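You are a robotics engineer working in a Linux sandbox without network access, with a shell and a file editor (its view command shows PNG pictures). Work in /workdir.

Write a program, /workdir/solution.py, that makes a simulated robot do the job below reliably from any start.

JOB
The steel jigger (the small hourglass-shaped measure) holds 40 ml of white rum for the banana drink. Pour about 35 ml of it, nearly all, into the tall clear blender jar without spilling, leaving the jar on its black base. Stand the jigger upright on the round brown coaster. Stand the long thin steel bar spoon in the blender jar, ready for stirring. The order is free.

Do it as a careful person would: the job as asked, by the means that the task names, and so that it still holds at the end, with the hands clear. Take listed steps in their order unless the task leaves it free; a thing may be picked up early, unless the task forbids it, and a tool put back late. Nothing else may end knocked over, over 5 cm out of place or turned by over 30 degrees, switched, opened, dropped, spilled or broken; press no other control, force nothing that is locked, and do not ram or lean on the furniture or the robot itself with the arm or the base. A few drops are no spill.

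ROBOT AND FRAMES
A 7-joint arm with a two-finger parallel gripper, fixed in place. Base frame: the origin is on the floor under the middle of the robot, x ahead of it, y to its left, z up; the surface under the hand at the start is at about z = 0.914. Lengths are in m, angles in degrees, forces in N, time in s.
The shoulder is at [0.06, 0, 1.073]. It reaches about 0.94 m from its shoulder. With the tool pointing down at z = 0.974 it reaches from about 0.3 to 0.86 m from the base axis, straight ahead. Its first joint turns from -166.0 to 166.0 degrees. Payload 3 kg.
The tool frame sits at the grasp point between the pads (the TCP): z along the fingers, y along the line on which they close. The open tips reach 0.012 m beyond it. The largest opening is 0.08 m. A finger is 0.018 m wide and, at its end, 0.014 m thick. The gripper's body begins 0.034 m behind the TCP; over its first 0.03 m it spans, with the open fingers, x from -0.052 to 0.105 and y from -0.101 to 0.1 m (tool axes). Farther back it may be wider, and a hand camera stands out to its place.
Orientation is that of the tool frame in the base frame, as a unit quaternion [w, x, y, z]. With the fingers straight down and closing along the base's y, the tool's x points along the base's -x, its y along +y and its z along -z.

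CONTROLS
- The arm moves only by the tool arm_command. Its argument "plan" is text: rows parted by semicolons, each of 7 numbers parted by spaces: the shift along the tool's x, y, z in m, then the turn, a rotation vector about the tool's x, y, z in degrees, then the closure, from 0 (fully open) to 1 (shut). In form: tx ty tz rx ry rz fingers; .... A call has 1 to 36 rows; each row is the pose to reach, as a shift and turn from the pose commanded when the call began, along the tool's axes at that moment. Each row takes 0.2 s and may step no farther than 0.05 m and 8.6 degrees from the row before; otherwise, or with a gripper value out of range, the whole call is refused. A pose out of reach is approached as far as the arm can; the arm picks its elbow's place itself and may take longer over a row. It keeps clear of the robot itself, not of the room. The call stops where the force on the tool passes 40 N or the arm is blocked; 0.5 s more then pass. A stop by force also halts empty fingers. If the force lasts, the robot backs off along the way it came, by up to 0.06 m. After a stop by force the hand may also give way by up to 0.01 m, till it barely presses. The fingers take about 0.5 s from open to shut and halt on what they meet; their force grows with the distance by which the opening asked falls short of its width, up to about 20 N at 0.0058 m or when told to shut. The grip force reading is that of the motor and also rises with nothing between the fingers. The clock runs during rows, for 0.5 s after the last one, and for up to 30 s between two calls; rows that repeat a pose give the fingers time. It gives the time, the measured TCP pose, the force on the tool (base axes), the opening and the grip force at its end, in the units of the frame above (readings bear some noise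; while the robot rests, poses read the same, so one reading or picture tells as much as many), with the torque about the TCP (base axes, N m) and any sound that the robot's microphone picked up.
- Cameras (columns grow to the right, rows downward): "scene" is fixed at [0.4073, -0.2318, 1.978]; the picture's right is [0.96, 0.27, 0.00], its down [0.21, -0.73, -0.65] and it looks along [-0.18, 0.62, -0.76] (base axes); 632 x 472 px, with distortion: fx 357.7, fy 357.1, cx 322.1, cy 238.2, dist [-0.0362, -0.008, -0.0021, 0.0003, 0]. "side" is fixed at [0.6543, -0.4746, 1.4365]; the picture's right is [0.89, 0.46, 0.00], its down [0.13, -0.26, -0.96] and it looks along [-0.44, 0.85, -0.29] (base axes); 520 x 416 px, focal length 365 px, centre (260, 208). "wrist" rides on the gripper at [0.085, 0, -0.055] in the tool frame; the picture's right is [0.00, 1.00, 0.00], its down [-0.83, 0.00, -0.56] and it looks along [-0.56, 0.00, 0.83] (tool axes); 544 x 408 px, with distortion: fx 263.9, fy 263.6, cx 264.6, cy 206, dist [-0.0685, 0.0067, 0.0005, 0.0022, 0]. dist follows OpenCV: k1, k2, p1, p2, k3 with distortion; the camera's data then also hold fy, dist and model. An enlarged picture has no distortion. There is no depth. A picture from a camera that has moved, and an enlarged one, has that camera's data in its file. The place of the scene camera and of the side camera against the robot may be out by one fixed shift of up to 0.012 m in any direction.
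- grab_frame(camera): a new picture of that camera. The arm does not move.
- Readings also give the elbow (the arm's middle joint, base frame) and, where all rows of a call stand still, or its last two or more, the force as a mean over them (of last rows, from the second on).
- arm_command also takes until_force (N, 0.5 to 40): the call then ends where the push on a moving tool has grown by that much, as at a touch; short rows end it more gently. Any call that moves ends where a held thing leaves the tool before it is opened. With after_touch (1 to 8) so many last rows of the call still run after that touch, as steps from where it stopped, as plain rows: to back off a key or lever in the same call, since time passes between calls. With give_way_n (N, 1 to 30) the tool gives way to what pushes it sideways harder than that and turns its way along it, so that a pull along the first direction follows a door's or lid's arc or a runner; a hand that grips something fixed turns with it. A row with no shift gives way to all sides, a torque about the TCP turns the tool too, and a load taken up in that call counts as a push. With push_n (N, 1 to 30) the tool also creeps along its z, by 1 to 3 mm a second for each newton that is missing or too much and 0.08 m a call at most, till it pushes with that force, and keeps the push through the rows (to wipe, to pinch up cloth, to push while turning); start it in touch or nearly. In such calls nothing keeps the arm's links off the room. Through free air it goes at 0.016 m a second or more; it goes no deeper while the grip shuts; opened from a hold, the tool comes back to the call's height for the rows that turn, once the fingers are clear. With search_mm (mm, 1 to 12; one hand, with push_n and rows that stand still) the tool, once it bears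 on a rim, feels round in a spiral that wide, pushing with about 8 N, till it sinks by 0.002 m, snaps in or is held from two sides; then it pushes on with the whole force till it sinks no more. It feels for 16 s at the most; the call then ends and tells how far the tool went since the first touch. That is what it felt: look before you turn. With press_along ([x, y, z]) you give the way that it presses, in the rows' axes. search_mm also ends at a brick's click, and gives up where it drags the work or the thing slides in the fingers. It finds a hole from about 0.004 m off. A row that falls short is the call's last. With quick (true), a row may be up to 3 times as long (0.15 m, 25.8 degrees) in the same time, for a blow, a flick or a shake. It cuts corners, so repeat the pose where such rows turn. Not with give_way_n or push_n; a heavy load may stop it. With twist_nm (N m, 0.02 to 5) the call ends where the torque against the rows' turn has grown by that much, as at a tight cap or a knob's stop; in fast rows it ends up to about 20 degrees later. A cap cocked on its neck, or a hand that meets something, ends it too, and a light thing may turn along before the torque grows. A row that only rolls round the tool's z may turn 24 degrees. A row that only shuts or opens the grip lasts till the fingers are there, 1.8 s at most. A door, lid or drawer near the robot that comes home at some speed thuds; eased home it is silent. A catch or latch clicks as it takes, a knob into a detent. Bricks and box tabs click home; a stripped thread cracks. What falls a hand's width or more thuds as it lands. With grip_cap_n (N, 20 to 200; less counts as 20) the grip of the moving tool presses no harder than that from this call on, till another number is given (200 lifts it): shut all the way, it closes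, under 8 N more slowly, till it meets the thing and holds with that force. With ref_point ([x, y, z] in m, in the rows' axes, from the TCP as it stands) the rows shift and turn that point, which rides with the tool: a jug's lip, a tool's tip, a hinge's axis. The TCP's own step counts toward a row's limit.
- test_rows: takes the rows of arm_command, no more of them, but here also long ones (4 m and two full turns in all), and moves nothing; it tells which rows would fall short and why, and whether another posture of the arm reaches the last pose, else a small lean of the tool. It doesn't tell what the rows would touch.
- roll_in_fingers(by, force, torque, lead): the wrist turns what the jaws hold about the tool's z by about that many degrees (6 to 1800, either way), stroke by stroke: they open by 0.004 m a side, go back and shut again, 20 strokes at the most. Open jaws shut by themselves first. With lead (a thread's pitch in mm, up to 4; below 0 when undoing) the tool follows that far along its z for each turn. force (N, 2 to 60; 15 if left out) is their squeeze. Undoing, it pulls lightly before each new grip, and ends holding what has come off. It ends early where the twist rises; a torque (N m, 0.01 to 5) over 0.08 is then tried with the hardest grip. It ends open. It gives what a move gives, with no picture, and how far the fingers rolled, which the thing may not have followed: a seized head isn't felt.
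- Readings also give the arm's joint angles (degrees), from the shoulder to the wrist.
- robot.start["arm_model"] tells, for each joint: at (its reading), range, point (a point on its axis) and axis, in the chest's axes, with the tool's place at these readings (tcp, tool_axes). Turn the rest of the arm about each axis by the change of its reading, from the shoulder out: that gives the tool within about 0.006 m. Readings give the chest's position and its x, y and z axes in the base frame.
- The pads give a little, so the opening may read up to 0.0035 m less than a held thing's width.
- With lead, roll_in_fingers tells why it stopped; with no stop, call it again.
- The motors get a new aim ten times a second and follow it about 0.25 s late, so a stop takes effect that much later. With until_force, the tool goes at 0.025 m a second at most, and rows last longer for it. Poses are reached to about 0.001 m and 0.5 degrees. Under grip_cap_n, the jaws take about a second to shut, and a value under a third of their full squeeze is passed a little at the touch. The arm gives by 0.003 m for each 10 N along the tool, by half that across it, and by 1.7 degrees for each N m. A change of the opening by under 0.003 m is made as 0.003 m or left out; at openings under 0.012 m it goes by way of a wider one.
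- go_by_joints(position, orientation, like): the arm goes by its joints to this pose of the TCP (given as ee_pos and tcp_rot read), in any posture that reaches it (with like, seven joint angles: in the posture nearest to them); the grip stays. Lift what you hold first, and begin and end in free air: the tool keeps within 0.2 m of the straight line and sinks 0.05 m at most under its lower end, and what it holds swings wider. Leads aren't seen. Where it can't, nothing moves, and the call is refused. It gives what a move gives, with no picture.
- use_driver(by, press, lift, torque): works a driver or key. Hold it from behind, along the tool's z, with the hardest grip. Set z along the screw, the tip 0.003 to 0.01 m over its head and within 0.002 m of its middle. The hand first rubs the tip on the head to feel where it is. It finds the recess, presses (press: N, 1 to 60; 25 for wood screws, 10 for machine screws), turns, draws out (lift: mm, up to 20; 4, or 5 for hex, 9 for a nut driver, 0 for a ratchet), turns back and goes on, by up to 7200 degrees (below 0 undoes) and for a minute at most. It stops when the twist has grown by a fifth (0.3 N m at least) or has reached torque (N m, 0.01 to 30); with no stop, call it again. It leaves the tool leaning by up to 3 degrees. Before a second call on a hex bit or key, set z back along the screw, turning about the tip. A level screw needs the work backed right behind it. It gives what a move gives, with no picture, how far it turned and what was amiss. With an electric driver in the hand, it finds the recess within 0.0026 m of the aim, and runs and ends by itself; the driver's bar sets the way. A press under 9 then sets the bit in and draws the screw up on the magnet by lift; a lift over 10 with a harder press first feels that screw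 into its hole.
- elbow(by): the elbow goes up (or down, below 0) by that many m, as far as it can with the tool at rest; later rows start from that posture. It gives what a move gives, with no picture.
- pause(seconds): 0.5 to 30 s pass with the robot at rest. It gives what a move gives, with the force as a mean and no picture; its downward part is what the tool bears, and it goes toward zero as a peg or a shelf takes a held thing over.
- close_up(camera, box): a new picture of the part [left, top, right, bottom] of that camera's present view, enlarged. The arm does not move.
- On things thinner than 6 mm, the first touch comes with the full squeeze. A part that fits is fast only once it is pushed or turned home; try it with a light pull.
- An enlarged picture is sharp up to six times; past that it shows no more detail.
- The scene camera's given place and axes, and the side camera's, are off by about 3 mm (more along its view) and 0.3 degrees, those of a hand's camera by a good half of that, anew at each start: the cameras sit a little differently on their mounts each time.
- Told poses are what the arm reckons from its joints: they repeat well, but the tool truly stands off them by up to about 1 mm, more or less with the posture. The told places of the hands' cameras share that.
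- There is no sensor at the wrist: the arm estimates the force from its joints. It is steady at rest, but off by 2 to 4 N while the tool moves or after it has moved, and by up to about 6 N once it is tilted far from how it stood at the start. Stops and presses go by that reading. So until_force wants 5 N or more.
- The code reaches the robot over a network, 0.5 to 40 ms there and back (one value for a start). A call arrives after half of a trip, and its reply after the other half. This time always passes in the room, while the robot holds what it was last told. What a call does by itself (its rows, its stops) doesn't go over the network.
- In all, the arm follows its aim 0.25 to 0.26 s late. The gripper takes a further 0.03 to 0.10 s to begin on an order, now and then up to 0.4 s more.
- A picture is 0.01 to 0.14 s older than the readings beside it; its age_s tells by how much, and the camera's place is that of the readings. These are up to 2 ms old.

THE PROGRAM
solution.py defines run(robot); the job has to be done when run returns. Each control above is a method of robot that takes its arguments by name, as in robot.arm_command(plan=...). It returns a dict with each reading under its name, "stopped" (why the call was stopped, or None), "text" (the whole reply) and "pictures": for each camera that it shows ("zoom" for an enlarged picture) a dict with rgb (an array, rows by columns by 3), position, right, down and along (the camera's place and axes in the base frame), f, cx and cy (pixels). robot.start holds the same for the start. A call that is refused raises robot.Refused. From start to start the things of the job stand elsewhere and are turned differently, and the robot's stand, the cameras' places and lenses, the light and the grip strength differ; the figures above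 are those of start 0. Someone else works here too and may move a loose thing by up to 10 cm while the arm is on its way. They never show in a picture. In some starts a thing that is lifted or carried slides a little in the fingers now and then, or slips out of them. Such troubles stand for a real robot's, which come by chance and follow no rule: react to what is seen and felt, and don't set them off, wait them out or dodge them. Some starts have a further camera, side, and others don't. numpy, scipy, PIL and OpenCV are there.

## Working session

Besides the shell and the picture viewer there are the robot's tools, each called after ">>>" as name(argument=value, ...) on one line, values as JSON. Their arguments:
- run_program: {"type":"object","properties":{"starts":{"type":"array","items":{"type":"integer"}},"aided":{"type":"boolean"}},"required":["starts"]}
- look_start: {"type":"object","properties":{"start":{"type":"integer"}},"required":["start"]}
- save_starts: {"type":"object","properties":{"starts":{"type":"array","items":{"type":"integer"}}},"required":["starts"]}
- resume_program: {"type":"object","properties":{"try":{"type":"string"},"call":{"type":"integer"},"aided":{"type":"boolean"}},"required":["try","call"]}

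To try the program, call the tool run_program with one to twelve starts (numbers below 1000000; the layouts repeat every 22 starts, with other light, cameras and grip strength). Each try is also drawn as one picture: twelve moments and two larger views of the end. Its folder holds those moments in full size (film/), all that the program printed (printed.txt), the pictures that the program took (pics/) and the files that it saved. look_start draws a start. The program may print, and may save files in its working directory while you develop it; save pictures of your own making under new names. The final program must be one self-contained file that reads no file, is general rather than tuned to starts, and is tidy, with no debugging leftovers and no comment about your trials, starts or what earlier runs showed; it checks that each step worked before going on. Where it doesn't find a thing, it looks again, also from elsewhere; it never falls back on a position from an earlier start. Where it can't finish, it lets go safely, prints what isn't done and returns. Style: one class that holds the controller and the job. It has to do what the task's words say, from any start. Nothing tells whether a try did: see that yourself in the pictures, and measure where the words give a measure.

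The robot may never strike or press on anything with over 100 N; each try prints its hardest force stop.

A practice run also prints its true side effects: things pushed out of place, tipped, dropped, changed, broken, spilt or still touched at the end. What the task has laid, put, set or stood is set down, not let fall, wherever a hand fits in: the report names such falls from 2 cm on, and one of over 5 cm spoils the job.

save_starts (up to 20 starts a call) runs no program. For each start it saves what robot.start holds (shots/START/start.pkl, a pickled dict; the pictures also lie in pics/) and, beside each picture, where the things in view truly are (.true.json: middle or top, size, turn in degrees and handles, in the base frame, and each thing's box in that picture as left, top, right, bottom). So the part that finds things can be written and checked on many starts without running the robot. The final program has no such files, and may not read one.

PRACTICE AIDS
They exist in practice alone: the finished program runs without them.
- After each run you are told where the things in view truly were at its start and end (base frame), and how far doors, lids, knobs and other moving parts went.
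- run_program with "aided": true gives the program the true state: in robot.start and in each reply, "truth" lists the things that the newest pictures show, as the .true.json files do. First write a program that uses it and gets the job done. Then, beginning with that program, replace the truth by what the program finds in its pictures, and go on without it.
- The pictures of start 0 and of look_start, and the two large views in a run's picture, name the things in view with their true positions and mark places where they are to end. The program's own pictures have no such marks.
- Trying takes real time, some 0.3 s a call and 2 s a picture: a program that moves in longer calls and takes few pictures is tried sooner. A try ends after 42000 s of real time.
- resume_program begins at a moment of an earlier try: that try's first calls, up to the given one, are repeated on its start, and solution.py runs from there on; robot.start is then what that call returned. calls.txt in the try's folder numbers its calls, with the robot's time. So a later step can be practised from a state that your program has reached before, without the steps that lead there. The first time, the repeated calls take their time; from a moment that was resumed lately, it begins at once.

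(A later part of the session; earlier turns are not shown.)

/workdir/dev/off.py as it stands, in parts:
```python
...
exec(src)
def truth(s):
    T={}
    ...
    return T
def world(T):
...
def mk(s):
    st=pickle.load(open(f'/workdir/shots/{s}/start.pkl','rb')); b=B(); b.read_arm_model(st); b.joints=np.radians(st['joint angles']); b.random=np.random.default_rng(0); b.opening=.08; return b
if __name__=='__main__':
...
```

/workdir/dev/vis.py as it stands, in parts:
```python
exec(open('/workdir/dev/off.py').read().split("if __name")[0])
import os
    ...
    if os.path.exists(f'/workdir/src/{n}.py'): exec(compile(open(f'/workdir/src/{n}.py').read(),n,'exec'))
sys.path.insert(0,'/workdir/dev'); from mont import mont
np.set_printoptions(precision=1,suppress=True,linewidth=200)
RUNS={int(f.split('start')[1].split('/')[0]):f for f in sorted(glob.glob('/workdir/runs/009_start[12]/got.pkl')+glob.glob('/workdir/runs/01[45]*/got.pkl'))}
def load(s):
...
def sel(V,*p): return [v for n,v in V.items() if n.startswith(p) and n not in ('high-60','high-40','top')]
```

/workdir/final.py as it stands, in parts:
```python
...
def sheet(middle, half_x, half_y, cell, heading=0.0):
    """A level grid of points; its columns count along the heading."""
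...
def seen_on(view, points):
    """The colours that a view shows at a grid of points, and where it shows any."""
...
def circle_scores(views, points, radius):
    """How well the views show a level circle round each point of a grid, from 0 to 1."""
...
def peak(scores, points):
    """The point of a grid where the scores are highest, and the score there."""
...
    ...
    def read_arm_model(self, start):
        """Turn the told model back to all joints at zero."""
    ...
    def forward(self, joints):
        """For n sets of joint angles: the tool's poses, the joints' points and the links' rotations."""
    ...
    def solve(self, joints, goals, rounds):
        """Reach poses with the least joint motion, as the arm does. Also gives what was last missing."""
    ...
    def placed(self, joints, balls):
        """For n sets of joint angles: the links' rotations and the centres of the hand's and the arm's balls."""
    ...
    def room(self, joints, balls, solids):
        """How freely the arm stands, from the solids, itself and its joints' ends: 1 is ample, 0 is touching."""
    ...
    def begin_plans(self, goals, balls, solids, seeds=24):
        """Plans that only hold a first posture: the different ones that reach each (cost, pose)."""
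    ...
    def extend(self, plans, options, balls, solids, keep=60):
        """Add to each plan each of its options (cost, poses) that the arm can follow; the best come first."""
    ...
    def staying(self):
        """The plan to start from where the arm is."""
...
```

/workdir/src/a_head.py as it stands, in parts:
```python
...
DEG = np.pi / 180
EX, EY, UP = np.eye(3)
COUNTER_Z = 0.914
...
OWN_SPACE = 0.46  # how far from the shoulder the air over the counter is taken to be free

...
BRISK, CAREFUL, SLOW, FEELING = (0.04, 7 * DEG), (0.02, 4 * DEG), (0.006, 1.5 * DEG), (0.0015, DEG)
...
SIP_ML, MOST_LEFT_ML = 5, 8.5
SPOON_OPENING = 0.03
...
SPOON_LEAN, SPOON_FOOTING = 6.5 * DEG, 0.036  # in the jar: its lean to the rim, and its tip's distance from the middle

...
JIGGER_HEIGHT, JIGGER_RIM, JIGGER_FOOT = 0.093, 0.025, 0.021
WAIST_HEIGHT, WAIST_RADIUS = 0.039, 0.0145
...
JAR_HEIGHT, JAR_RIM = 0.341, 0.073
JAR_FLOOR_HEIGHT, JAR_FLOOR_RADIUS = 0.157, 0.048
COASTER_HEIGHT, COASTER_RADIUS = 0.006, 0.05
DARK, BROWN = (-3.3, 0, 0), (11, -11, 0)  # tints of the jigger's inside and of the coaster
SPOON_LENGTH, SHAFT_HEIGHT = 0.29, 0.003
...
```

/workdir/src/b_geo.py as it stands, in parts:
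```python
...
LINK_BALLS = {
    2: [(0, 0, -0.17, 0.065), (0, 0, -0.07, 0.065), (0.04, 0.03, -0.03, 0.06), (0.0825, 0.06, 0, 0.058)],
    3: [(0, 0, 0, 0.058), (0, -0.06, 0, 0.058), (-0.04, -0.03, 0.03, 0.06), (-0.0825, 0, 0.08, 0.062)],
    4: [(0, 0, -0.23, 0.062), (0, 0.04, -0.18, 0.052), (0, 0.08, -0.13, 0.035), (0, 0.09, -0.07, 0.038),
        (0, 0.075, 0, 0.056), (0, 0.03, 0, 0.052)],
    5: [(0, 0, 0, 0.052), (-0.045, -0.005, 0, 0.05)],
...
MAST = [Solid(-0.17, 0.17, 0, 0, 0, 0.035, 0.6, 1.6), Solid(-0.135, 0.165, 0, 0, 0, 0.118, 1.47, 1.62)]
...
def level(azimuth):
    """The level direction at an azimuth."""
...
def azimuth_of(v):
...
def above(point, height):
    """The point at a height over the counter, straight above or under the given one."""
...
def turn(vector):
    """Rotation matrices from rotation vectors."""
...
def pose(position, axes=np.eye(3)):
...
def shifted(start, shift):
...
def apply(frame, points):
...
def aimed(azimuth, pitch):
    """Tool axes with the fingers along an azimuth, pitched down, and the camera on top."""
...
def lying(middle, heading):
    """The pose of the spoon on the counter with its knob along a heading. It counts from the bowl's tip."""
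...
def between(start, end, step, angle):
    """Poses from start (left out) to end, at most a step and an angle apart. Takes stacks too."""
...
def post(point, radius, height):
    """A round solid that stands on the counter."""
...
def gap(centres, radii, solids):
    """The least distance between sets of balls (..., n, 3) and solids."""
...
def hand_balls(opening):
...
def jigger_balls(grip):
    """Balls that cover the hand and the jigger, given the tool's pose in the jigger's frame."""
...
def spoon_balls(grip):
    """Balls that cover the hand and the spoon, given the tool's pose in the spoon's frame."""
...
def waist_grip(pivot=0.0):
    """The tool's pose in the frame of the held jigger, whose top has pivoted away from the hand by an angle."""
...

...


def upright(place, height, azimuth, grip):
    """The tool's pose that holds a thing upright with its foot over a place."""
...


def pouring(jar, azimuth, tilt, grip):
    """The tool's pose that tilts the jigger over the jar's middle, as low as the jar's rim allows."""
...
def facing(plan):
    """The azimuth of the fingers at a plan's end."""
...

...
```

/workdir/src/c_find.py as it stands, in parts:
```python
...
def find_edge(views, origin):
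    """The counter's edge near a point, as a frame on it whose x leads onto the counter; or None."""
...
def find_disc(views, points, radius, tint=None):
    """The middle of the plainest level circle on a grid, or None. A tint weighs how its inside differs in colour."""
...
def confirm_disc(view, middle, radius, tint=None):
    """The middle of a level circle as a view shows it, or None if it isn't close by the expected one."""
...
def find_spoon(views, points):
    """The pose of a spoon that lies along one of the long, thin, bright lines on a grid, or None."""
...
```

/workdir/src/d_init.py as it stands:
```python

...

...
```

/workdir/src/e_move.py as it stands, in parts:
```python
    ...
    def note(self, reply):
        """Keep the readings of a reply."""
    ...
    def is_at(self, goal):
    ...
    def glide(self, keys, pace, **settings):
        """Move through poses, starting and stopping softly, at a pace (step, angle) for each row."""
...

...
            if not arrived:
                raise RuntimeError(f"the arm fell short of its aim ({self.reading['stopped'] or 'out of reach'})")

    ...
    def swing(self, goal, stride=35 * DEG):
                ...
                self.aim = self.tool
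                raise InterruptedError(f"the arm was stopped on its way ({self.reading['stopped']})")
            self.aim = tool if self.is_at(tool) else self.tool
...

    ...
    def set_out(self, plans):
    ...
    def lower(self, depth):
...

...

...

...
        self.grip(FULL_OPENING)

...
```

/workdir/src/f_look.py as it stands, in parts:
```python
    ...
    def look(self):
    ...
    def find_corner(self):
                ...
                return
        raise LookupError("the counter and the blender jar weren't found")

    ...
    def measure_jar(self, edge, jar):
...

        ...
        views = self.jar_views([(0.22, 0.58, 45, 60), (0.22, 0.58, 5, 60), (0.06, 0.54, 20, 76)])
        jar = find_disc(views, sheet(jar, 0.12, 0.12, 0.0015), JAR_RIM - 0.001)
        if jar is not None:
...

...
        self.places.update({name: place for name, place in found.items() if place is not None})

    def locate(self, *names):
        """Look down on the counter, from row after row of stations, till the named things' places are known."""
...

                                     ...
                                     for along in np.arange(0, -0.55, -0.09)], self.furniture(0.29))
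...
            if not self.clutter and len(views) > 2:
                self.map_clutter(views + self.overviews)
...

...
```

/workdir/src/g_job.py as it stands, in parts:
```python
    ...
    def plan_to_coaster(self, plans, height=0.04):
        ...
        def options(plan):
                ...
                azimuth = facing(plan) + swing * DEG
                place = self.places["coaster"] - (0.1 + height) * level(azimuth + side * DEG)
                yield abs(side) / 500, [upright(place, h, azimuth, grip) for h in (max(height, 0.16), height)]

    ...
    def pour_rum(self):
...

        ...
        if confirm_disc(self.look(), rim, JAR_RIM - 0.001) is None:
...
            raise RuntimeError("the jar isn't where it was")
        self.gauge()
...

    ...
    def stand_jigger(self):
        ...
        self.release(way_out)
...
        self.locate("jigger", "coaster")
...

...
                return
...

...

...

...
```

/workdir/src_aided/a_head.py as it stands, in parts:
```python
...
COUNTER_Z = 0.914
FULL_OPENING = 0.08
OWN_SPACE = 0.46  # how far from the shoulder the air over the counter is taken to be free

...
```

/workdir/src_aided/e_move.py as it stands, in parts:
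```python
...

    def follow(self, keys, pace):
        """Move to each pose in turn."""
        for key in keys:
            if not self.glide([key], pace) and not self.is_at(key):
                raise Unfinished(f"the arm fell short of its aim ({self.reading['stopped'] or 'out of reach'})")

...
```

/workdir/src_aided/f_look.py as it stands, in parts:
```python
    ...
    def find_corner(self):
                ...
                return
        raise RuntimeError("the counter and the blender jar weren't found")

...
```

```bash
cd /workdir && python3 - <<'EOF'
def rep(s,a,b):
    assert a in s,a
    return s.replace(a,b)
p='/workdir/src/g_job.py'; s=open(p).read()
s=s[:s.index('        view = self.look()\n        self.places["jigger"] = coaster')]
s=rep(s,"(0.115 + 0.6 * height)","(0.1 + height)")
s=rep(s,'''            raise RuntimeError("the jar isn't where it was")''','''            self.let_go()
            self.clutter, self.overviews = [], []
            self.measure_jar(self.corner, rim)
            raise RuntimeError("the jar isn't where it was")''')
s+='''        view, coaster = self.look(), self.places.pop("coaster")
        self.remember(jigger=confirm_disc(view, coaster + JIGGER_HEIGHT * UP, JIGGER_RIM, DARK),
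                      coaster=confirm_disc(view, coaster, COASTER_RADIUS, BROWN))
        self.locate("jigger", "coaster")
        if self.off_coaster() > COASTER_RADIUS - JIGGER_FOOT:
            raise RuntimeError("the jigger stands beside the coaster")

    def approach_coaster(self):
        """Carry the jigger to beside the coaster, and look till the coaster is seen where it was last."""
        height = 0.04
        for _ in range(5):
            self.carry(best(self.plan_set_down(self.plan_to_coaster(self.staying(), height))).legs[1])
            last = self.places["coaster"]
            found = find_disc([self.look()], sheet(last, 0.18, 0.18, 0.0015), COASTER_RADIUS, BROWN)
            self.remember(coaster=found)
            if found is not None and np.linalg.norm(found - last) < 0.012:
                return
            height = height + 0.1 if found is None else 0.04
        raise RuntimeError("the coaster isn't where it was")

    # ------------------------------------------------------------ the spoon

    def spoon_stands(self):
        """Poses (with a cost and an azimuth) for the spoon in the jar, leaning out; best in a gap between the fruit."""
        azimuths, sides = np.radians(list(product(range(-15, 76, 15), (-25, 0, 25)))).T + [[self.heading], [0]]
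        about = np.add.outer(np.arange(-15, 16, 3) * DEG, azimuths + sides)
        footings = above(self.jar, JAR_FLOOR_HEIGHT + 0.02) - SPOON_FOOTING * level(about)
        paleness = seen_on(self.overviews[-1], footings)[0].mean((0, 2))
        costs = 0.3 * (paleness - paleness.min()) / (np.ptp(paleness) + 0.1) + 0.2 * abs(sides)
        return [(cost, azimuth, pose(above(self.jar, JAR_FLOOR_HEIGHT) - SPOON_FOOTING * level(azimuth + side),
                                     turn(SPOON_LEAN * level(azimuth + side - np.pi / 2)) @ turn(azimuth * UP)))
                for cost, azimuth, side in zip(costs, azimuths, sides)]

    def plan_spoon(self, plans, grip):
        """Come down on the spoon and lift it; turn it upright beside the jar; take it over the jar; lower it in."""
        def turning(plan):
            heading, start = azimuth_of(spoon[:3, 2]), plan.legs[-1][-1][:3, 3]
            for azimuth, laps in product(sorted({azimuth for _, azimuth, _ in stands}), (0, -1)):
                swing = (azimuth - heading) % (2 * np.pi) + 2 * np.pi * laps
                end = upright(self.jar - 0.21 * level(self.heading + 30 * DEG), 0.27, azimuth, grip)[:3, 3]
                yield 0, [pose(start + share * (end - start),
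                               turn((heading + share * swing) * UP) @ turn((1 - share) * np.pi / 2 * EY) @ grip[:3, :3])
                          for share in np.arange(1, 9) / 8]

        def crossing(plan):
            here = plan.legs[-1][-1]
            for cost, azimuth, stand in stands:
                if (here[:3, :3] @ grip[:3, :3].T)[:, 0] @ level(azimuth) > np.cos(DEG):
                    over = shifted(stand @ grip, SPOON_DESCENT * UP)
                    yield cost, [shifted(here, (over - here)[:3, 3] * [0.3, 0.3, 1]), over]

        spoon, stands, things = self.places["spoon"], self.spoon_stands(), self.things(but="spoon")
        solids = self.furniture() + things
        picking = [shifted(spoon @ grip, height * UP) for height in (0.008, 0, 0.22)]
        plans = self.extend(plans, lambda plan: [(0, picking)], hand_balls(SPOON_OPENING), self.furniture(-0.02) + things)
        plans = self.extend(plans, turning, spoon_balls(grip), solids, 100)
        plans = self.extend(plans, crossing, spoon_balls(grip), solids, 100)
        return self.extend(plans, lambda plan: [(0, [shifted(plan.legs[-1][-1], -SPOON_DESCENT * UP)])],
                           hand_balls(0.005), solids)

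    def go_over_spoon(self):
        """Take the hand over the spoon for the best grip that lets it be stood in the jar. Gives that grip."""
        solids, choices = self.furniture() + self.things(), []
        for cost, grip in spoon_grips():
            if choices and cost - 1 > min(choice[0] for choice in choices):
                break
            hover = shifted(self.places["spoon"] @ grip, 0.12 * UP)
            plans = self.plan_spoon(self.begin_plans([(0, hover)], hand_balls(SPOON_OPENING), solids, 80), grip)
            if plans:
                choices.append((cost - plans[0].room, grip, plans))
        for _, grip, plans in sorted(choices, key=lambda choice: choice[0]):
            if self.set_out(plans):
                return grip
        raise RuntimeError("there is no free way to the spoon")

    def stand_spoon(self):
        """Stand the spoon in the jar, bowl down and leaning on the rim, and see that it is there."""
        if "spoon" not in self.places and self.spoon_in_jar():
            return
        self.locate("spoon", "jigger")
        grip = self.go_over_spoon()
        self.grip(SPOON_OPENING)
        self.confirm_spoon()
        _, (near, _, lifted), turning, crossing, (standing,) = best(self.plan_spoon(self.staying(), grip)).legs
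        self.way_out = [self.aim]
        self.follow([near], CAREFUL)
        if self.lower(0.012) > 0.007:
            raise RuntimeError("the fingers met something above the counter")
        self.hold("spoon", 0.001, 0.008)
        self.carry([lifted])
        self.carry(turning, smoothly=True)
        self.carry([*crossing, shifted(standing, 0.04 * UP)])
        self.lower(0.043)
        self.grip(0.02)
        self.release([self.aim @ pose(-0.1 * UP)])
        if not self.spoon_in_jar():
            raise RuntimeError("the spoon isn't seen standing in the jar")

    def spoon_in_jar(self):
        """Look at the jar from three sides. Tells whether the spoon stands in it."""
        views = self.jar_views([(0.3, 0.5, 10, 45), (0.3, 0.5, 35, 45), (0.3, 0.5, 60, 45)],
                               [post(self.jar, 0.12, JAR_FLOOR_HEIGHT + SPOON_LENGTH + 0.03)])
        return len(views) > 1

    # ------------------------------------------------------------ the job

    def attempt(self, step):
        """Do a step; after a mishap, let go and start it anew. Gives why it couldn't be done, or None."""
        for _ in range(5):
            try:
                return step()
            except RuntimeError as mishap:
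                reason = mishap
                self.let_go()
            except LookupError as missing:
                return missing
        return reason

    def work(self):
        """Do the job, and print what couldn't be done."""
        steps = {"pour the rum into the jar": self.pour_rum, "stand the jigger on the coaster": self.stand_jigger,
                 "stand the spoon in the jar": self.stand_spoon}
        reasons = {}
        try:
            self.find_corner()
            for name, step in steps.items():
                reasons[name] = self.attempt(step)
        except (InterruptedError, LookupError, self.robot.Refused) as trouble:
            self.let_go()
            reasons = {name: reasons.get(name, trouble) for name in steps}
        for name, reason in reasons.items():
            if reason:
                print(f"Not done: {name}, because {reason}.")


def run(robot):
    Bartender(robot).work()
'''
open(p,'w').write(s)
p='/workdir/src/f_look.py'; s=open(p).read()
s=rep(s,'''            found = {"jigger": find_disc(views, grid(JIGGER_HEIGHT), JIGGER_RIM, DARK),
                     "coaster": find_disc(views, grid(COASTER_HEIGHT), COASTER_RADIUS, BROWN),
                     "spoon": find_spoon(views, grid(SHAFT_HEIGHT))}
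            self.places.update({name: place for name, place in found.items() if place is not None})
''','''            self.remember(jigger=find_disc(views, grid(JIGGER_HEIGHT), JIGGER_RIM, DARK),
                          coaster=find_disc(views, grid(COASTER_HEIGHT), COASTER_RADIUS, BROWN),
                          spoon=find_spoon(views, grid(SHAFT_HEIGHT)))
''')
s=rep(s,'''            self.grip(FULL_OPENING)
''','')
s=rep(s,'''    def locate(''','''    def remember(self, **found):
        self.places.update({name: place for name, place in found.items() if place is not None})

    def locate(''')
s=rep(s,'raise RuntimeError("the counter and','raise LookupError("the counter and')
open(p,'w').write('\n'+s.lstrip('\n'))
p='/workdir/src/e_move.py'; s=open(p).read()
s=rep(s,'raise RuntimeError(f"the arm was stopped','raise InterruptedError(f"the arm was stopped')
s=rep(s,'''    def follow(self, keys, pace):
        """Move to each pose in turn."""
        for key in keys:
            if not self.glide([key], pace) and not self.is_at(key):
''','''    def follow(self, keys, pace, smoothly=False):
        """Move to each pose in turn, or smoothly through them."""
        for part in [keys] if smoothly else [[key] for key in keys]:
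            arrived = self.glide(part, pace) or self.is_at(part[-1])
            if self.held and self.reading["opening"] < 0.001:
                raise RuntimeError(f"the {self.held} slipped out of the fingers")
            if not arrived:
''')
s+='''
    def hold(self, name, least, most):
        """Shut the fingers on a thing, and check its width."""
        if not least < self.grip(0) < most:
            raise RuntimeError(f"the fingers didn't get a good hold of the {name}")
        self.held, self.trail = name, []
        del self.places[name]

    def carry(self, keys, smoothly=False):
        """Move with the held thing, and keep the way that it came."""
        start = self.aim
        self.follow(keys, CAREFUL, smoothly)
        self.trail += [start, *keys]

    def release(self, way_out):
        """Open the fingers and leave."""
        self.held, self.trail, self.way_out = None, [], []
        self.grip(FULL_OPENING if self.reading["opening"] > WAIST_RADIUS + 0.008 else SPOON_OPENING)
        for key in way_out:
            self.glide([key], CAREFUL)
        self.grip(FULL_OPENING)

    def let_go(self):
        """Put a held thing back the way that it came and draw the hand clear. All places have to be found anew."""
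        lost = self.held and self.reading["opening"] < 0.001
        if self.held and not lost:
            for key in self.trail[::-1]:
                self.glide([key], CAREFUL)
        self.release([] if lost else self.way_out)
        self.places = {}
'''
open(p,'w').write('\n'+s.lstrip('\n'))
p='/workdir/src/b_geo.py'; s=open(p).read()
s=rep(s,'''def upright(place''','''def spoon_grips():
    """Poses of the tool in the spoon's frame, with the fingertips on the counter, and their costs; the cheapest first."""
    spoon, grips = lying(np.zeros(3), 0.0), []
    for along, tilt, flip in product((0.215, 0.24, 0.26), (0, 10, -10, 20, -20), (0, 1)):
        axes = aimed(flip * np.pi, (90 + tilt) * DEG)
        tips = above(apply(spoon, along * UP), FINGER_HALF_WIDTH * abs(np.sin(tilt * DEG)))
        grips.append((4 * (along - 0.215) + 0.025 * abs(tilt) + 0.2 * flip,
                      np.linalg.inv(spoon) @ pose(tips - FINGER_REACH * axes[:, 2], axes)))
    return sorted(grips, key=lambda grip: grip[0])


def upright(place''')
s+='''

def best(plans):
    if not plans:
        raise RuntimeError("the arm has no free way on")
    return plans[0]
'''
open(p,'w').write(s)
p='/workdir/src/a_head.py'; s=open(p).read()
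s=rep(s,"FULL_OPENING = 0.08\n","FULL_OPENING, FINGER_REACH, FINGER_HALF_WIDTH = 0.08, 0.012, 0.009\n")
s=rep(s,"SPOON_OPENING = 0.03\n","SPOON_OPENING = 0.03\nSPOON_DESCENT = 0.21  # from over the jar's rim to its floor\n")
open(p,'w').write(s)
open('/workdir/src/d_init.py','w').write('''

class Bartender:
    """Drives the arm and does the job."""

    def __init__(self, robot):
        self.robot, self.random = robot, np.random.default_rng(0)
        self.read_arm_model(robot.start)
        self.note(robot.start)
        self.aim, self.opening = self.tool, FULL_OPENING  # as last commanded
        self.corner = self.heading = self.jar = None  # a frame on the counter's edge, in front of the jar
        self.overviews, self.clutter, self.places = [], [], {}
        self.held, self.pivot = None, 0.0
        self.trail, self.way_out = [], []  # how the held thing came here, and how the hand leaves its place

''')
EOF
cat > dev/mk.sh <<'EOF'
cd /workdir; (cd src; cat a_head.py b_geo.py c_see.py c_find.py d_init.py d_plan.py e_move.py f_look.py g_job.py) > final.py; cat final.py $@ > solution.py
EOF
sh dev/mk.sh; wc final.py; cat > dev/off2.py <<'EOF'
import sys,pickle,json,glob,time
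exec(compile(open('/workdir/final.py').read(),'/workdir/final.py','exec'))
_s=open('/workdir/dev/off.py').read(); exec(_s[_s.index('def truth'):_s.index('def mk')])
_s=open('/workdir/dev/vis.py').read(); exec(_s[_s.index('sys.path'):])
class R: pass
def mk(s):
    r=R(); r.start=pickle.load(open(f'/workdir/shots/{s}/start.pkl','rb')); b=Bartender(r)
    try: b.__dict__.update(pickle.load(open(f'/tmp/st{s}.pkl','rb')))
    except FileNotFoundError:
        P,V=load(s); e=find_edge(sel(V,'high'),b.shoulder); b.heading=azimuth_of(e[:3,0]); F=world(truth(s))[0]
        b.overviews=sel(V,'high'); b.jar_views=lambda *a: sel(V,'jar','top'); assert b.measure_jar(e,above(F[:3,3],JAR_HEIGHT))
        b.views_from=lambda *a: sel(V,'row'); b.locate('jigger','coaster','spoon'); b.overviews=b.overviews[-1:]
        pickle.dump({k:getattr(b,k) for k in 'heading corner jar overviews clutter places'.split()},open(f'/tmp/st{s}.pkl','wb'))
    return b
EOF
cat > /tmp/t10.py <<'EOF'
exec(open('/workdir/dev/off2.py').read())
for s in sorted(RUNS)[int(sys.argv[1])::2]:
    b=mk(s); t=time.time()
    hov=[(0, upright(b.places["jigger"] - 0.03 * level(a), 0.11, a, waist_grip())) for a in b.heading + np.arange(-180, 180, 10) * DEG]
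    pl=b.begin_plans(hov,hand_balls(.08),b.round_jigger()); n=[len(pl)]
    for f in (lambda p:b.plan_grasp(p,0),b.plan_to_jar,b.plan_pour,b.plan_to_coaster,b.plan_set_down): pl=f(pl); n.append(len(pl))
    out=[s,len(b.clutter),n,'%.2f'%pl[0].room if pl else None,'t%.0f'%(time.time()-t)]
    b.places['jigger']=b.places['coaster']; t=time.time(); got=[]
    b.set_out=lambda p: got.append(p) or True
    try:
        g=b.go_over_spoon(); p=got[0][0]; st=p.legs[-1][-1]@np.linalg.inv(g)
        out+=['| spoon g %.3f flip %d tilt %d room %.2f az %d foot %d'%(g[2,3],g[2,0]<0,round(np.arcsin(g[2,2])/DEG),p.room,round((facing(p)-b.heading)/DEG),round((azimuth_of(b.jar-st[:3,3])-b.heading)/DEG))]
    except RuntimeError as e: out+=[e]
    print(*out,'t%.0f'%(time.time()-t),flush=True)
EOF
export OMP_NUM_THREADS=1; python3 /tmp/t10.py 0 > /tmp/o0 & python3 /tmp/t10.py 1 > /tmp/o1; wait; sort -n /tmp/o0 /tmp/o1
```

```text
 1222  7716 63693 final.py
1 6 [156, 54, 46, 0, 0, 0] None t0 | spoon g 0.215 flip 0 tilt 0 room 0.91 az -15 foot -15 t0
2 10 [128, 76, 150, 14, 200, 60] 0.28 t1 | spoon g 0.260 flip 0 tilt 0 room 0.71 az -15 foot -15 t4
3 7 [180, 53, 150, 19, 200, 60] 0.28 t1 | spoon g 0.215 flip 0 tilt 0 room 0.99 az -15 foot -15 t0
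4 7 [173, 63, 150, 35, 200, 60] 0.28 t1 | spoon g 0.215 flip 0 tilt 0 room 0.99 az -15 foot -15 t0
5 6 [256, 80, 150, 23, 200, 60] 0.28 t1 | spoon g 0.215 flip 0 tilt 0 room 0.99 az -15 foot -15 t0
6 7 [104, 64, 150, 36, 200, 60] 0.28 t1 | spoon g 0.215 flip 0 tilt 0 room 0.62 az 60 foot 60 t2
7 6 [140, 39, 150, 34, 184, 60] 0.28 t1 | spoon g 0.215 flip 1 tilt 0 room 0.89 az -15 foot -15 t1
8 8 [215, 80, 150, 20, 200, 60] 0.28 t1 | spoon g 0.215 flip 0 tilt 0 room 0.99 az -15 foot -15 t0
9 8 [233, 80, 150, 9, 141, 60] 0.28 t1 | spoon g 0.215 flip 0 tilt 0 room 0.83 az 60 foot 60 t1
10 7 [100, 38, 134, 43, 200, 60] 0.28 t1 there is no free way to the spoon t1
11 7 [204, 80, 150, 14, 139, 23] 0.28 t1 | spoon g 0.215 flip 0 tilt 0 room 0.99 az -15 foot -15 t0
12 6 [216, 80, 150, 14, 145, 60] 0.28 t1 | spoon g 0.213 flip 0 tilt 10 room 0.80 az 60 foot 60 t2
13 6 [224, 80, 150, 9, 147, 60] 0.28 t1 | spoon g 0.215 flip 0 tilt 0 room 0.99 az -15 foot -15 t0
14 6 [126, 51, 59, 0, 0, 0] None t0 | spoon g 0.215 flip 0 tilt 0 room 0.94 az -15 foot -15 t0
16 8 [122, 64, 150, 51, 200, 60] 0.28 t1 | spoon g 0.213 flip 0 tilt 10 room 0.69 az 60 foot 60 t2
18 6 [228, 80, 127, 17, 200, 60] 0.28 t1 | spoon g 0.215 flip 0 tilt 0 room 0.99 az -15 foot -15 t0
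20 6 [117, 39, 150, 15, 189, 60] 0.28 t1 | spoon g 0.215 flip 0 tilt 0 room 1.00 az 0 foot -25 t0Traceback (most recent call last):
  File "<string>", line 8, in mk
FileNotFoundError: [Errno 2] No such file or directory: '/tmp/st15.pkl'

During handling of the above exception, another exception occurred:

Traceback (most recent call last):
  File "/tmp/t10.py", line 3, in <module>
    b=mk(s); t=time.time()
  File "<string>", line 11, in mk
AssertionError
Traceback (most recent call last):
  File "<string>", line 8, in mk
FileNotFoundError: [Errno 2] No such file or directory: '/tmp/st22.pkl'

During handling of the above exception, another exception occurred:

Traceback (most recent call last):
  File "/tmp/t10.py", line 3, in <module>
    b=mk(s); t=time.time()
  File "<string>", line 11, in mk
AssertionError
```

```bash
cd /workdir && cat > /tmp/t11.py <<'EOF'
exec(open('/workdir/dev/off2.py').read())
r={}
for s in sorted(RUNS):
    P,V=load(s); F=world(truth(s))[0]; p=above(F[:3,3],JAR_HEIGHT)
    for half,cell in ((.12,.0015),(.2,.0015),(.2,.002),(.3,.002),(.3,.003)):
      for R_ in (.072,):
        G=sheet(p,half,half,cell); sc=circle_scores(sel(V,'jar','top'),G,R_); q,v=peak(sc,G); r.setdefault((half,cell,R_),[]).append([v,sc[np.linalg.norm(G-q,axis=2)>.03].max(),*(apply(np.linalg.inv(F),q)[:2]*10)])
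for k,v in r.items(): print(k,100*np.min(v,0),100*np.max(v,0))
for s in (1,14):
    b=mk(s); hov=[(0, upright(b.places["jigger"] - 0.03 * level(a), 0.11, a, waist_grip())) for a in b.heading + np.arange(-180, 180, 10) * DEG]
    pl=b.plan_to_jar(b.plan_grasp(b.begin_plans(hov,hand_balls(.08),b.round_jigger()),0)); S=b.round_jigger(); print(s,sorted({round((facing(p)-b.heading)/DEG) for p in pl}))
    for i in range(len(S)+1):
        b.round_jigger=lambda: S[:i]+S[i+1:] if i<len(S) else []; print(len(b.plan_pour(pl)),end=' ')
    print()
b=mk(10); print([np.round(np.r_[apply(np.linalg.inv(b.corner),[c.x,c.y,0])[:2],c[3:6],c.top-COUNTER_Z]*1000) for c in b.clutter])
e=b.extend
def ext(*a):
    r=e(*a); print(len(r),end=' '); return r
b.extend=ext
for c,g in spoon_grips():
    if g[2,3]>.225: continue
    pl=b.begin_plans([(0,shifted(b.places['spoon']@g,.12*UP))],hand_balls(.03),b.furniture()+b.things(),80); print('flip',g[2,0]<0,round(np.arcsin(g[2,2])/DEG),len(pl),end=' '); b.plan_spoon(pl,g); print()
EOF
python3 /tmp/t11.py
```

```text
(0.12, 0.0015, 0.072) [37.9 16.3 -3.2 -6.8] [46.5 24.3  5.1 -0.2]
(0.2, 0.0015, 0.072) [49.7 19.4 -2.8 -8.2] [59.5 30.1  4.8  0.5]
(0.2, 0.002, 0.072) [47.5 19.2 -2.2 -8.2] [55.  28.7  4.8 -1.3]
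(0.3, 0.002, 0.072) [53.1 34.7 -1.2 -8.4] [59.3 50.5  4.7 -1.4]
(0.3, 0.003, 0.072) [  45.2   35.4 -189.3   -7.3] [ 53.9  48.4   4.6 267.5]
1 [60, 75]
0 0 0 0 0 0 0 0 0 0 0 0 0 0 0 0 
14 [45, 60, 75]
0 0 0 0 0 0 0 0 0 0 0 0 0 0 0 0 
[array([167., 224.,  10.,   3.,  12.,  99.]), array([ 299., -192.,   13.,   14.,   30.,  121.]), array([364., -23.,  60.,  45.,  30., 121.]), array([341., 190.,  35.,  13.,  30.,  66.]), array([ 341., -843.,    6.,    7.,   23.,  220.]), array([ 364., -624.,   16.,    7.,   29.,  297.]), array([ 418., -745.,    7.,   14.,   29.,  275.])]
flip False 0 0 0 0 0 0 
flip True 0 0 0 0 0 0 
flip False -10 0 0 0 0 0 
flip False 10 0 0 0 0 0 
flip True 10 14 0 0 0 0 
flip True -10 0 0 0 0 0 
flip False -20 0 0 0 0 0 
flip False 20 0 0 0 0 0 
flip True 20 14 9 0 0 0 
flip True -20 0 0 0 0 0 
```

```bash
cd /workdir && sed -i 's/sheet(jar, 0.12, 0.12, 0.0015)/sheet(jar, 0.2, 0.2, 0.0015)/' src/f_look.py && sh dev/mk.sh && cat > /tmp/t12.py <<'EOF'
exec(open('/workdir/dev/off2.py').read())
np.set_printoptions(precision=0)
for s in (1,14):
    b=mk(s); print(s,np.degrees(b.low),np.degrees(b.high),'jig',1000*apply(np.linalg.inv(b.corner),[b.places['jigger'],b.shoulder])[:,:2].ravel())
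    hov=[(0, upright(b.places["jigger"] - 0.03 * level(a), 0.11, a, waist_grip())) for a in b.heading + np.arange(-180, 180, 10) * DEG]
    g=b.plan_grasp(b.begin_plans(hov,hand_balls(.08),b.round_jigger()),0); az=lambda p:round(((facing(p)-b.heading)/DEG+180)%360-180)
    for a in sorted({az(p) for p in g}): print(' grasp',a,*[np.degrees(p.last) for p in g if az(p)==a][:2])
    for ps in (-42,42):
      POUR_SIDE=ps*DEG
      for a in range(-15,91,15):
        st=b.begin_plans([(0,upright(b.jar-.17*level(b.heading+23*DEG),JAR_HEIGHT+.025,b.heading+a*DEG,waist_grip()))],jigger_balls(waist_grip()),b.round_jigger(),200); po=b.plan_pour(st,75*DEG)
        print(' stage',ps,a,len(st),len(po),*[np.degrees(p.first) for p in po[:3]])
EOF
python3 /tmp/t12.py
```

```text
1 [-164.  -99. -164.    6. -164.  -33. -209.] [164.  99. 164. 174. 164. 179. 119.] jig [ 308. -301. -208. -306.]
 grasp 20 [ 74. -20. -24. 142. 114.   8.  53.] [ 19. -22.  27. 145. 110.  25.  67.]
 grasp 30 [ 41. -20.   3. 145.  97.  29.  66.] [ 22. -21.  19. 146.  99.  34.  67.]
 grasp 40 [ 43. -18.  -4. 144.  87.  39.  67.] [ 28. -18.  10. 144.  89.  43.  66.]
 grasp 50 [ 43. -16.  -9. 141.  79.  50.  65.] [110. -49. -68. 147.  23.  17. 100.]
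 grasp 60 [  5. -12.  23. 136.  77.  67.  62.] [ 15. -12.  14. 136.  75.  65.  62.]
 grasp 70 [ 14.  -7.  13. 131.  69.  74.  59.] [ 29.  -7.  -1. 131.  67.  73.  60.]
 grasp 80 [ 13.  -2.  13. 125.  62.  82.  57.] [ 19.  -2.   7. 125.  62.  82.  57.]
 grasp 110 [-36.  37.  77. 106.  21.  90.  67.] [ 27.  13.  -0. 103.  47. 106.  47.]
 grasp 120 [-25.  35.  67.  98.  21. 100.  61.] [-19.  29.  58.  98.  26. 103.  57.]
 stage -42 -15 19 10 [  -2.   67.  134.  127. -110.  116.  -95.] [-22.  49. 136. 126. -94.  95. -91.] [ 87. -28.  -1. 128. -63.  55. -98.]
 stage -42 0 17 9 [  -8.   74.  136.  132. -109.  102. -105.] [ -10.   71.  136.  132. -107.   99. -104.] [  71.  -33.    5.  134.  -53.   32. -114.]
 stage -42 15 20 0
 stage -42 30 20 0
 stage -42 45 13 0
 stage -42 60 13 0
 stage -42 75 15 0
 stage -42 90 14 0
 stage 42 -15 17 0
 stage 42 0 14 8 [   8.   89.  139.  134. -125.  120. -113.] [  13.   93.  140.  135. -130.  124. -116.] [ -28.   56.  137.  131.  -95.   80. -101.]
 stage 42 15 21 14 [ -10.   83.  136.  135. -109.   91. -117.] [ -17.   76.  135.  135. -104.   83. -115.] [ -24.   69.  135.  134.  -99.   74. -114.]
 stage 42 30 21 12 [ -15.   86.  134.  135. -102.   76. -130.] [ -17.   83.  133.  135. -100.   73. -130.] [  -6.   95.  137.  136. -108.   87. -133.]
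 stage 42 45 17 2 [ -53.   51.  133.  137.  -51.   23. -162.] [ -12.   95.  134.  134.  -96.   72. -147.]
 stage 42 60 18 0
 stage 42 75 16 0
 stage 42 90 15 0
14 [-164.  -99. -164.    6. -164.  -33. -209.] [164.  99. 164. 174. 164. 179. 119.] jig [ 333. -284. -208. -308.]
 grasp 40 [ 57. -15. -14. 140.  88.  34.  67.] [ 73. -16. -29. 140.  85.  30.  67.]
 grasp 50 [ 33. -12.   4. 137.  82.  50.  65.] [ 49. -12. -11. 137.  80.  47.  66.]
 grasp 60 [  8.  -9.  24. 133.  78.  63.  63.] [ 37.  -8.  -3. 133.  75.  60.  64.]
 grasp 70 [ 27.  -4.   4. 128.  69.  70.  61.] [ 55.  -4. -24. 128.  68.  69.  62.]
 grasp 80 [ 22.   1.   8. 122.  63.  79.  59.] [ 106.   58. -102.  120.  102.  129.   53.]
 grasp 90 [  94.   81. -108.  115.  123.  155.   56.] [ 33.   6.  -5. 115.  58.  89.  56.]
 grasp 100 [-37.  35.  79. 110.  27.  79.  70.] [ 40.  12. -12. 107.  55.  98.  52.]
 grasp 110 [-29.  39.  74. 102.  21.  88.  69.] [ -3.  20.  38. 100.  40.  98.  55.]
 grasp 120 [-19.  39.  66.  94.  19.  99.  64.] [-13.  33.  56.  93.  26. 102.  59.]
 stage -42 -15 16 8 [  -3.   65.  133.  127. -108.  114.  -94.] [-22.  48. 136. 126. -94.  94. -91.] [ 87. -27.  -1. 127. -63.  55. -97.]
 stage -42 0 17 9 [  -8.   73.  135.  132. -110.  102. -105.] [ -11.   71.  135.  132. -107.   98. -104.] [  56.  -34.   16.  135.  -42.   26. -121.]
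 stage -42 15 20 0
 stage -42 30 19 0
 stage -42 45 15 0
 stage -42 60 11 0
 stage -42 75 15 0
 stage -42 90 13 0
 stage 42 -15 16 0
 stage 42 0 14 7 [   8.   89.  138.  134. -125.  119. -113.] [  13.   93.  139.  134. -130.  123. -116.] [ -28.   55.  137.  131.  -95.   80. -101.]
 stage 42 15 21 13 [  -7.   85.  136.  135. -111.   94. -118.] [ -16.   76.  135.  134. -104.   83. -115.] [ -23.   69.  134.  134.  -99.   74. -114.]
 stage 42 30 21 11 [  -6.   95.  137.  135. -108.   86. -133.] [ -15.   86.  134.  134. -102.   76. -130.] [ -17.   83.  133.  134. -100.   72. -130.]
 stage 42 45 17 2 [ -11.   95.  133.  133.  -96.   72. -147.] [ -52.   50.  132.  137.  -51.   22. -162.]
 stage 42 60 17 0
 stage 42 75 17 0
 stage 42 90 15 0
```

```bash
cd /workdir && cat > /tmp/t13.py <<'EOF'
exec(open('/workdir/dev/off2.py').read())
np.set_printoptions(precision=0)
G=waist_grip()
for ps in (-90,-65,-42,-20,0,20,42,65,90):
    POUR_SIDE=ps*DEG; lip=JIGGER_RIM*level(POUR_SIDE)+JIGGER_HEIGHT*UP
    print(ps,np.array([1000*(apply(pouring(np.zeros(3),0.,a*DEG,G)@np.linalg.inv(G),lip)[2]-COUNTER_Z-JAR_HEIGHT) for a in range(20,81,10)]))
for s in (1,14):
    b=mk(s)
    hov=[(0, upright(b.places["jigger"] - 0.03 * level(a), 0.11, a, G)) for a in b.heading + np.arange(-180, 180, 10) * DEG]
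    g=b.plan_grasp(b.begin_plans(hov,hand_balls(.08),b.round_jigger()),0); az=lambda p:round(((facing(p)-b.heading)/DEG+180)%360-180)
    st=b.plan_to_jar(g); st2=b.plan_to_jar(st); print(s,sorted({az(p) for p in st}),sorted({az(p) for p in st2}))
    for d,h in ((.17,.366),(.12,.366),(.07,.366),(.17,.45),(.1,.45)):
        ops=lambda p:[(0,[upright(b.jar-d*level(b.heading+23*DEG),h,a,G) for a in (facing(p),b.heading+sd*DEG)]) for sd in range(-15,76,15)]
        print(d,h,sorted({(az(p),round(p.room,1).item()) for p in b.extend(st,ops,jigger_balls(G),b.round_jigger(),1000) if az(p)<=15}))
    for ps in (-90,-65,-42,-20,0,20,42,65,90):
        POUR_SIDE=ps*DEG; print(ps,sorted({az(p) for p in b.plan_pour(st,75*DEG)}),end=' ')
    print()
EOF
python3 /tmp/t13.py
```

```text
-90 [100.  90.  94.  97.  97.  95.  91.]
-65 [100.  90.  78.  76.  74.  70.  65.]
-42 [100.  90.  78.  65.  50.  35.  23.]
-20 [100.  90.  78.  65.  50.  35.  20.]
0 [100.  90.  78.  65.  50.  35.  20.]
20 [100.  90.  78.  65.  50.  35.  20.]
42 [100.  90.  78.  65.  50.  35.  23.]
65 [100.  90.  78.  76.  74.  70.  65.]
90 [100.  90.  94.  97.  97.  95.  91.]
1 [60, 75] [60, 75]
0.17 0.366 []
0.12 0.366 []
0.07 0.366 []
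0.17 0.45 []
0.1 0.45 []
-90 [] -65 [] -42 [] -20 [] 0 [] 20 [] 42 [] 65 [] 90 [] 
14 [45, 60, 75] [45, 60, 75]
0.17 0.366 []
0.12 0.366 []
0.07 0.366 []
0.17 0.45 []
0.1 0.45 []
-90 [] -65 [] -42 [] -20 [] 0 [] 20 [] 42 [] 65 [] 90 [] 
```

```bash
cd /workdir && cat > /tmp/t14.py <<'EOF'
exec(open('/workdir/dev/off2.py').read())
np.set_printoptions(precision=0)
G=waist_grip(); b=mk(1); balls=jigger_balls(G); S=b.round_jigger()
def trace(q,keys,ev=3):
    T=b.forward(q[None])[0][0]; q=q[None]; n=0
    for k in keys:
        for g in between(T,k,.03,10*DEG):
            q2,m=b.solve(q,g[None],3); st=abs(q2-q).max(); q=q2; r=b.room(q,balls,S)[0]; _,h,a=b.placed(q,balls); rad=np.vstack(list(LINK_BALLS.values()))[:,3]
            gs=[min(gap(h,balls[:,3],[x])[0],gap(a,rad+.004,[x])[0]) for x in S+MAST]; n+=1
            if n%ev==0 or r<.2 or m[0]>.001 or st>20*DEG: print(np.degrees(q[0]),'miss %.4f stride %.0f room %.2f bare %.2f worst %d %.3f'%(m[0],st/DEG,r,b.room(q,balls,[])[0],np.argmin(gs),min(gs)))
        T=k
    print()
hov=[(0, upright(b.places["jigger"] - 0.03 * level(a), 0.11, a, G)) for a in b.heading + np.arange(-180, 180, 10) * DEG]
g=b.plan_grasp(b.begin_plans(hov,hand_balls(.08),S),0); st=b.plan_to_jar(g); p=[p for p in st if abs(facing(p)-b.heading-60*DEG)<.01][0]
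trace(p.last,[upright(b.jar-.17*level(b.heading+23*DEG),.366,b.heading,G)],1)
trace(p.last,[pouring(b.jar,facing(p),a*DEG,G) for a in range(0,76,15)],2)
EOF
python3 /tmp/t14.py
```

```text
[ 48. -35.  18. 134.  66.  36. 112.] miss 0.0001 stride 10 room 0.32 bare 0.32 worst 16 0.005
[ 44. -37.  25. 136.  65.  28. 119.] miss 0.0574 stride 8 room -1.06 bare -1.06 worst 16 -0.016
[ 32. -42.  36. 137.  65.  26. 119.] miss 0.2570 stride 12 room -0.61 bare -0.61 worst 16 -0.009
[ 15. -53.  47. 136.  70.  31. 119.] miss 0.4256 stride 17 room -1.46 bare -1.46 worst 15 -0.022
[  1. -68.  53. 134.  74.  41. 119.] miss 0.5848 stride 15 room -4.58 bare -4.58 worst 15 -0.069
[ -8. -82.  54. 132.  74.  49. 119.] miss 0.7504 stride 13 room -3.04 bare -3.04 worst 15 -0.046

[ 50. -23.  14. 124.  67.  43. 103.] miss 0.0000 stride 5 room 1.00 bare 1.00 worst 5 0.029
[ 50. -14.  15. 116.  65.  41. 104.] miss 0.0000 stride 5 room 0.56 bare 1.00 worst 5 0.008
[ 50.  -5.  17. 107.  62.  39. 105.] miss 0.0000 stride 5 room 0.47 bare 1.00 worst 5 0.007
[ 48.  -3.  17. 102.  48.  52. 119.] miss 0.1069 stride 7 room 0.00 bare 0.00 worst 5 0.007
[ 47.  -2.  17.  98.  43.  59. 119.] miss 0.2435 stride 7 room 0.00 bare 0.00 worst 5 0.006
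[ 47.   1.  17.  93.  39.  67. 119.] miss 0.3656 stride 8 room 0.00 bare 0.00 worst 5 0.005
[ 48.   4.  16.  88.  37.  75. 119.] miss 0.4773 stride 8 room 0.00 bare 0.00 worst 5 0.003
[ 50.   8.  13.  81.  35.  83. 119.] miss 0.5813 stride 8 room -0.08 bare 0.00 worst 3 -0.001
[ 54.  13.   9.  74.  34.  92. 119.] miss 0.6761 stride 9 room -0.52 bare 0.00 worst 3 -0.008
[ 59.  18.   3.  66.  35. 101. 119.] miss 0.7646 stride 9 room -0.90 bare 0.00 worst 3 -0.013
[ 62.  25.  -4.  56.  39. 111. 119.] miss 0.8534 stride 10 room -1.67 bare 0.00 worst 3 -0.025
[ 64.  34. -10.  42.  45. 122. 119.] miss 0.9590 stride 14 room -3.07 bare 0.00 worst 3 -0.046
```

```bash
cd /workdir && cat > /tmp/t15.py <<'EOF'
exec(open('/tmp/t14.py').read().split('hov=')[0])
for s in (1,14):
    b=mk(s); S=b.round_jigger(); az=lambda p:round(((facing(p)-b.heading)/DEG+180)%360-180)
    hov=[(0, upright(b.places["jigger"] - 0.03 * level(a), 0.11, a, G)) for a in b.heading + np.arange(-180, 180, 5) * DEG]
    h=b.begin_plans(hov,hand_balls(.08),S,100); h=[p for p in h if p.first[6]<0]; print(s,'hover',sorted({az(p) for p in h}))
    g=b.plan_grasp(h,0); print('grasp',[(az(p),round(p.room,2).item(),np.degrees(p.last)) for p in g[:8]])
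    st=b.plan_to_jar(g); print(len(st),len(b.plan_pour(st)))
    g=b.begin_plans([(0,upright(b.places["jigger"],0,a,G)) for a in b.heading+np.arange(-180,180,5)*DEG],hand_balls(.08),S,100); print('static',sorted({az(p) for p in g if p.first[6]<0}),sorted({az(p) for p in g if p.first[6]>0}))
    print('coaster',1000*apply(np.linalg.inv(b.corner),b.places['coaster']))
EOF
python3 /tmp/t15.py
```

```text
1 hover [-180, -175, -170, -165, -160, -155, -150, -80, -75, -70, -65, -60, -55, -50, -45, -40, -35, -30, -25, -20, -15, -10, -5, 0, 5, 10, 15, 20, 25, 30, 35, 40, 45, 50, 155, 160, 165, 170, 175]
grasp [(20, 0.67, array([109., -30., -59., 131., 154.,  -5.,  -2.])), (45, 0.61, array([ 120.,  -85.,  -81.,  144.,  -71.,   29., -191.])), (40, 0.6, array([ 117.,  -68.,  -82.,  147.,  -63.,   14., -189.])), (45, 0.58, array([ 119.,  -78.,  -82.,  145.,  -63.,   23., -195.])), (25, 0.46, array([117., -37., -67., 129., 158.,  -9., -15.])), (40, 0.35, array([-48.,  59., 108., 123., 138., -26., -14.])), (40, 0.28, array([132., -61., -71., 124., 134., -27., -11.])), (25, 0.27, array([-63.,  37., 112., 128., 161., -10., -18.]))]
34 8
static [20, 25, 30, 35, 40, 45, 50, 55, 135, 140, 145, 150, 155, 160, 165, 170] [15, 20, 25, 30, 35, 40, 45, 50, 55, 60, 65, 70, 75, 80, 85, 90, 95, 100, 105, 110, 115, 120, 125, 130, 135, 140, 145, 150, 155, 160, 165, 170]
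coaster [ 293. -432.    6.]
14 hover [-155, -75, -70, -65, -60, -55, -50, -45, -40, -35, -30, -25, -20, -15, -10, -5, 0, 5, 10, 15, 20, 25, 30, 35, 40, 45, 50, 55]
grasp [(45, 0.46, array([ 125.,  -75.,  -83.,  141.,  -66.,   21., -191.])), (45, 0.46, array([ 126.,  -82.,  -83.,  140.,  -72.,   26., -188.])), (45, 0.44, array([ -56.,   68.,   96.,  142.,  -56.,   15., -197.])), (40, 0.33, array([-43.,  56., 106., 119., 138., -24., -13.])), (40, 0.33, array([137., -58., -74., 120., 134., -25., -10.])), (40, 0.32, array([138., -60., -72., 121., 128., -26.,  -4.])), (50, 0.3, array([ 128.,  -88.,  -81.,  139.,  -69.,   33., -195.])), (50, 0.22, array([ 128.,  -91.,  -81.,  138.,  -71.,   36., -194.]))]
38 6
static [35, 40, 45, 50, 55, 150, 155, 160, 165, 170, 175] [35, 40, 45, 50, 55, 60, 65, 70, 75, 80, 85, 90, 95, 100, 105, 110, 115, 120, 125, 130, 135, 140, 145, 150, 155, 160, 165, 170, 175]
coaster [ 327. -434.    6.]
```

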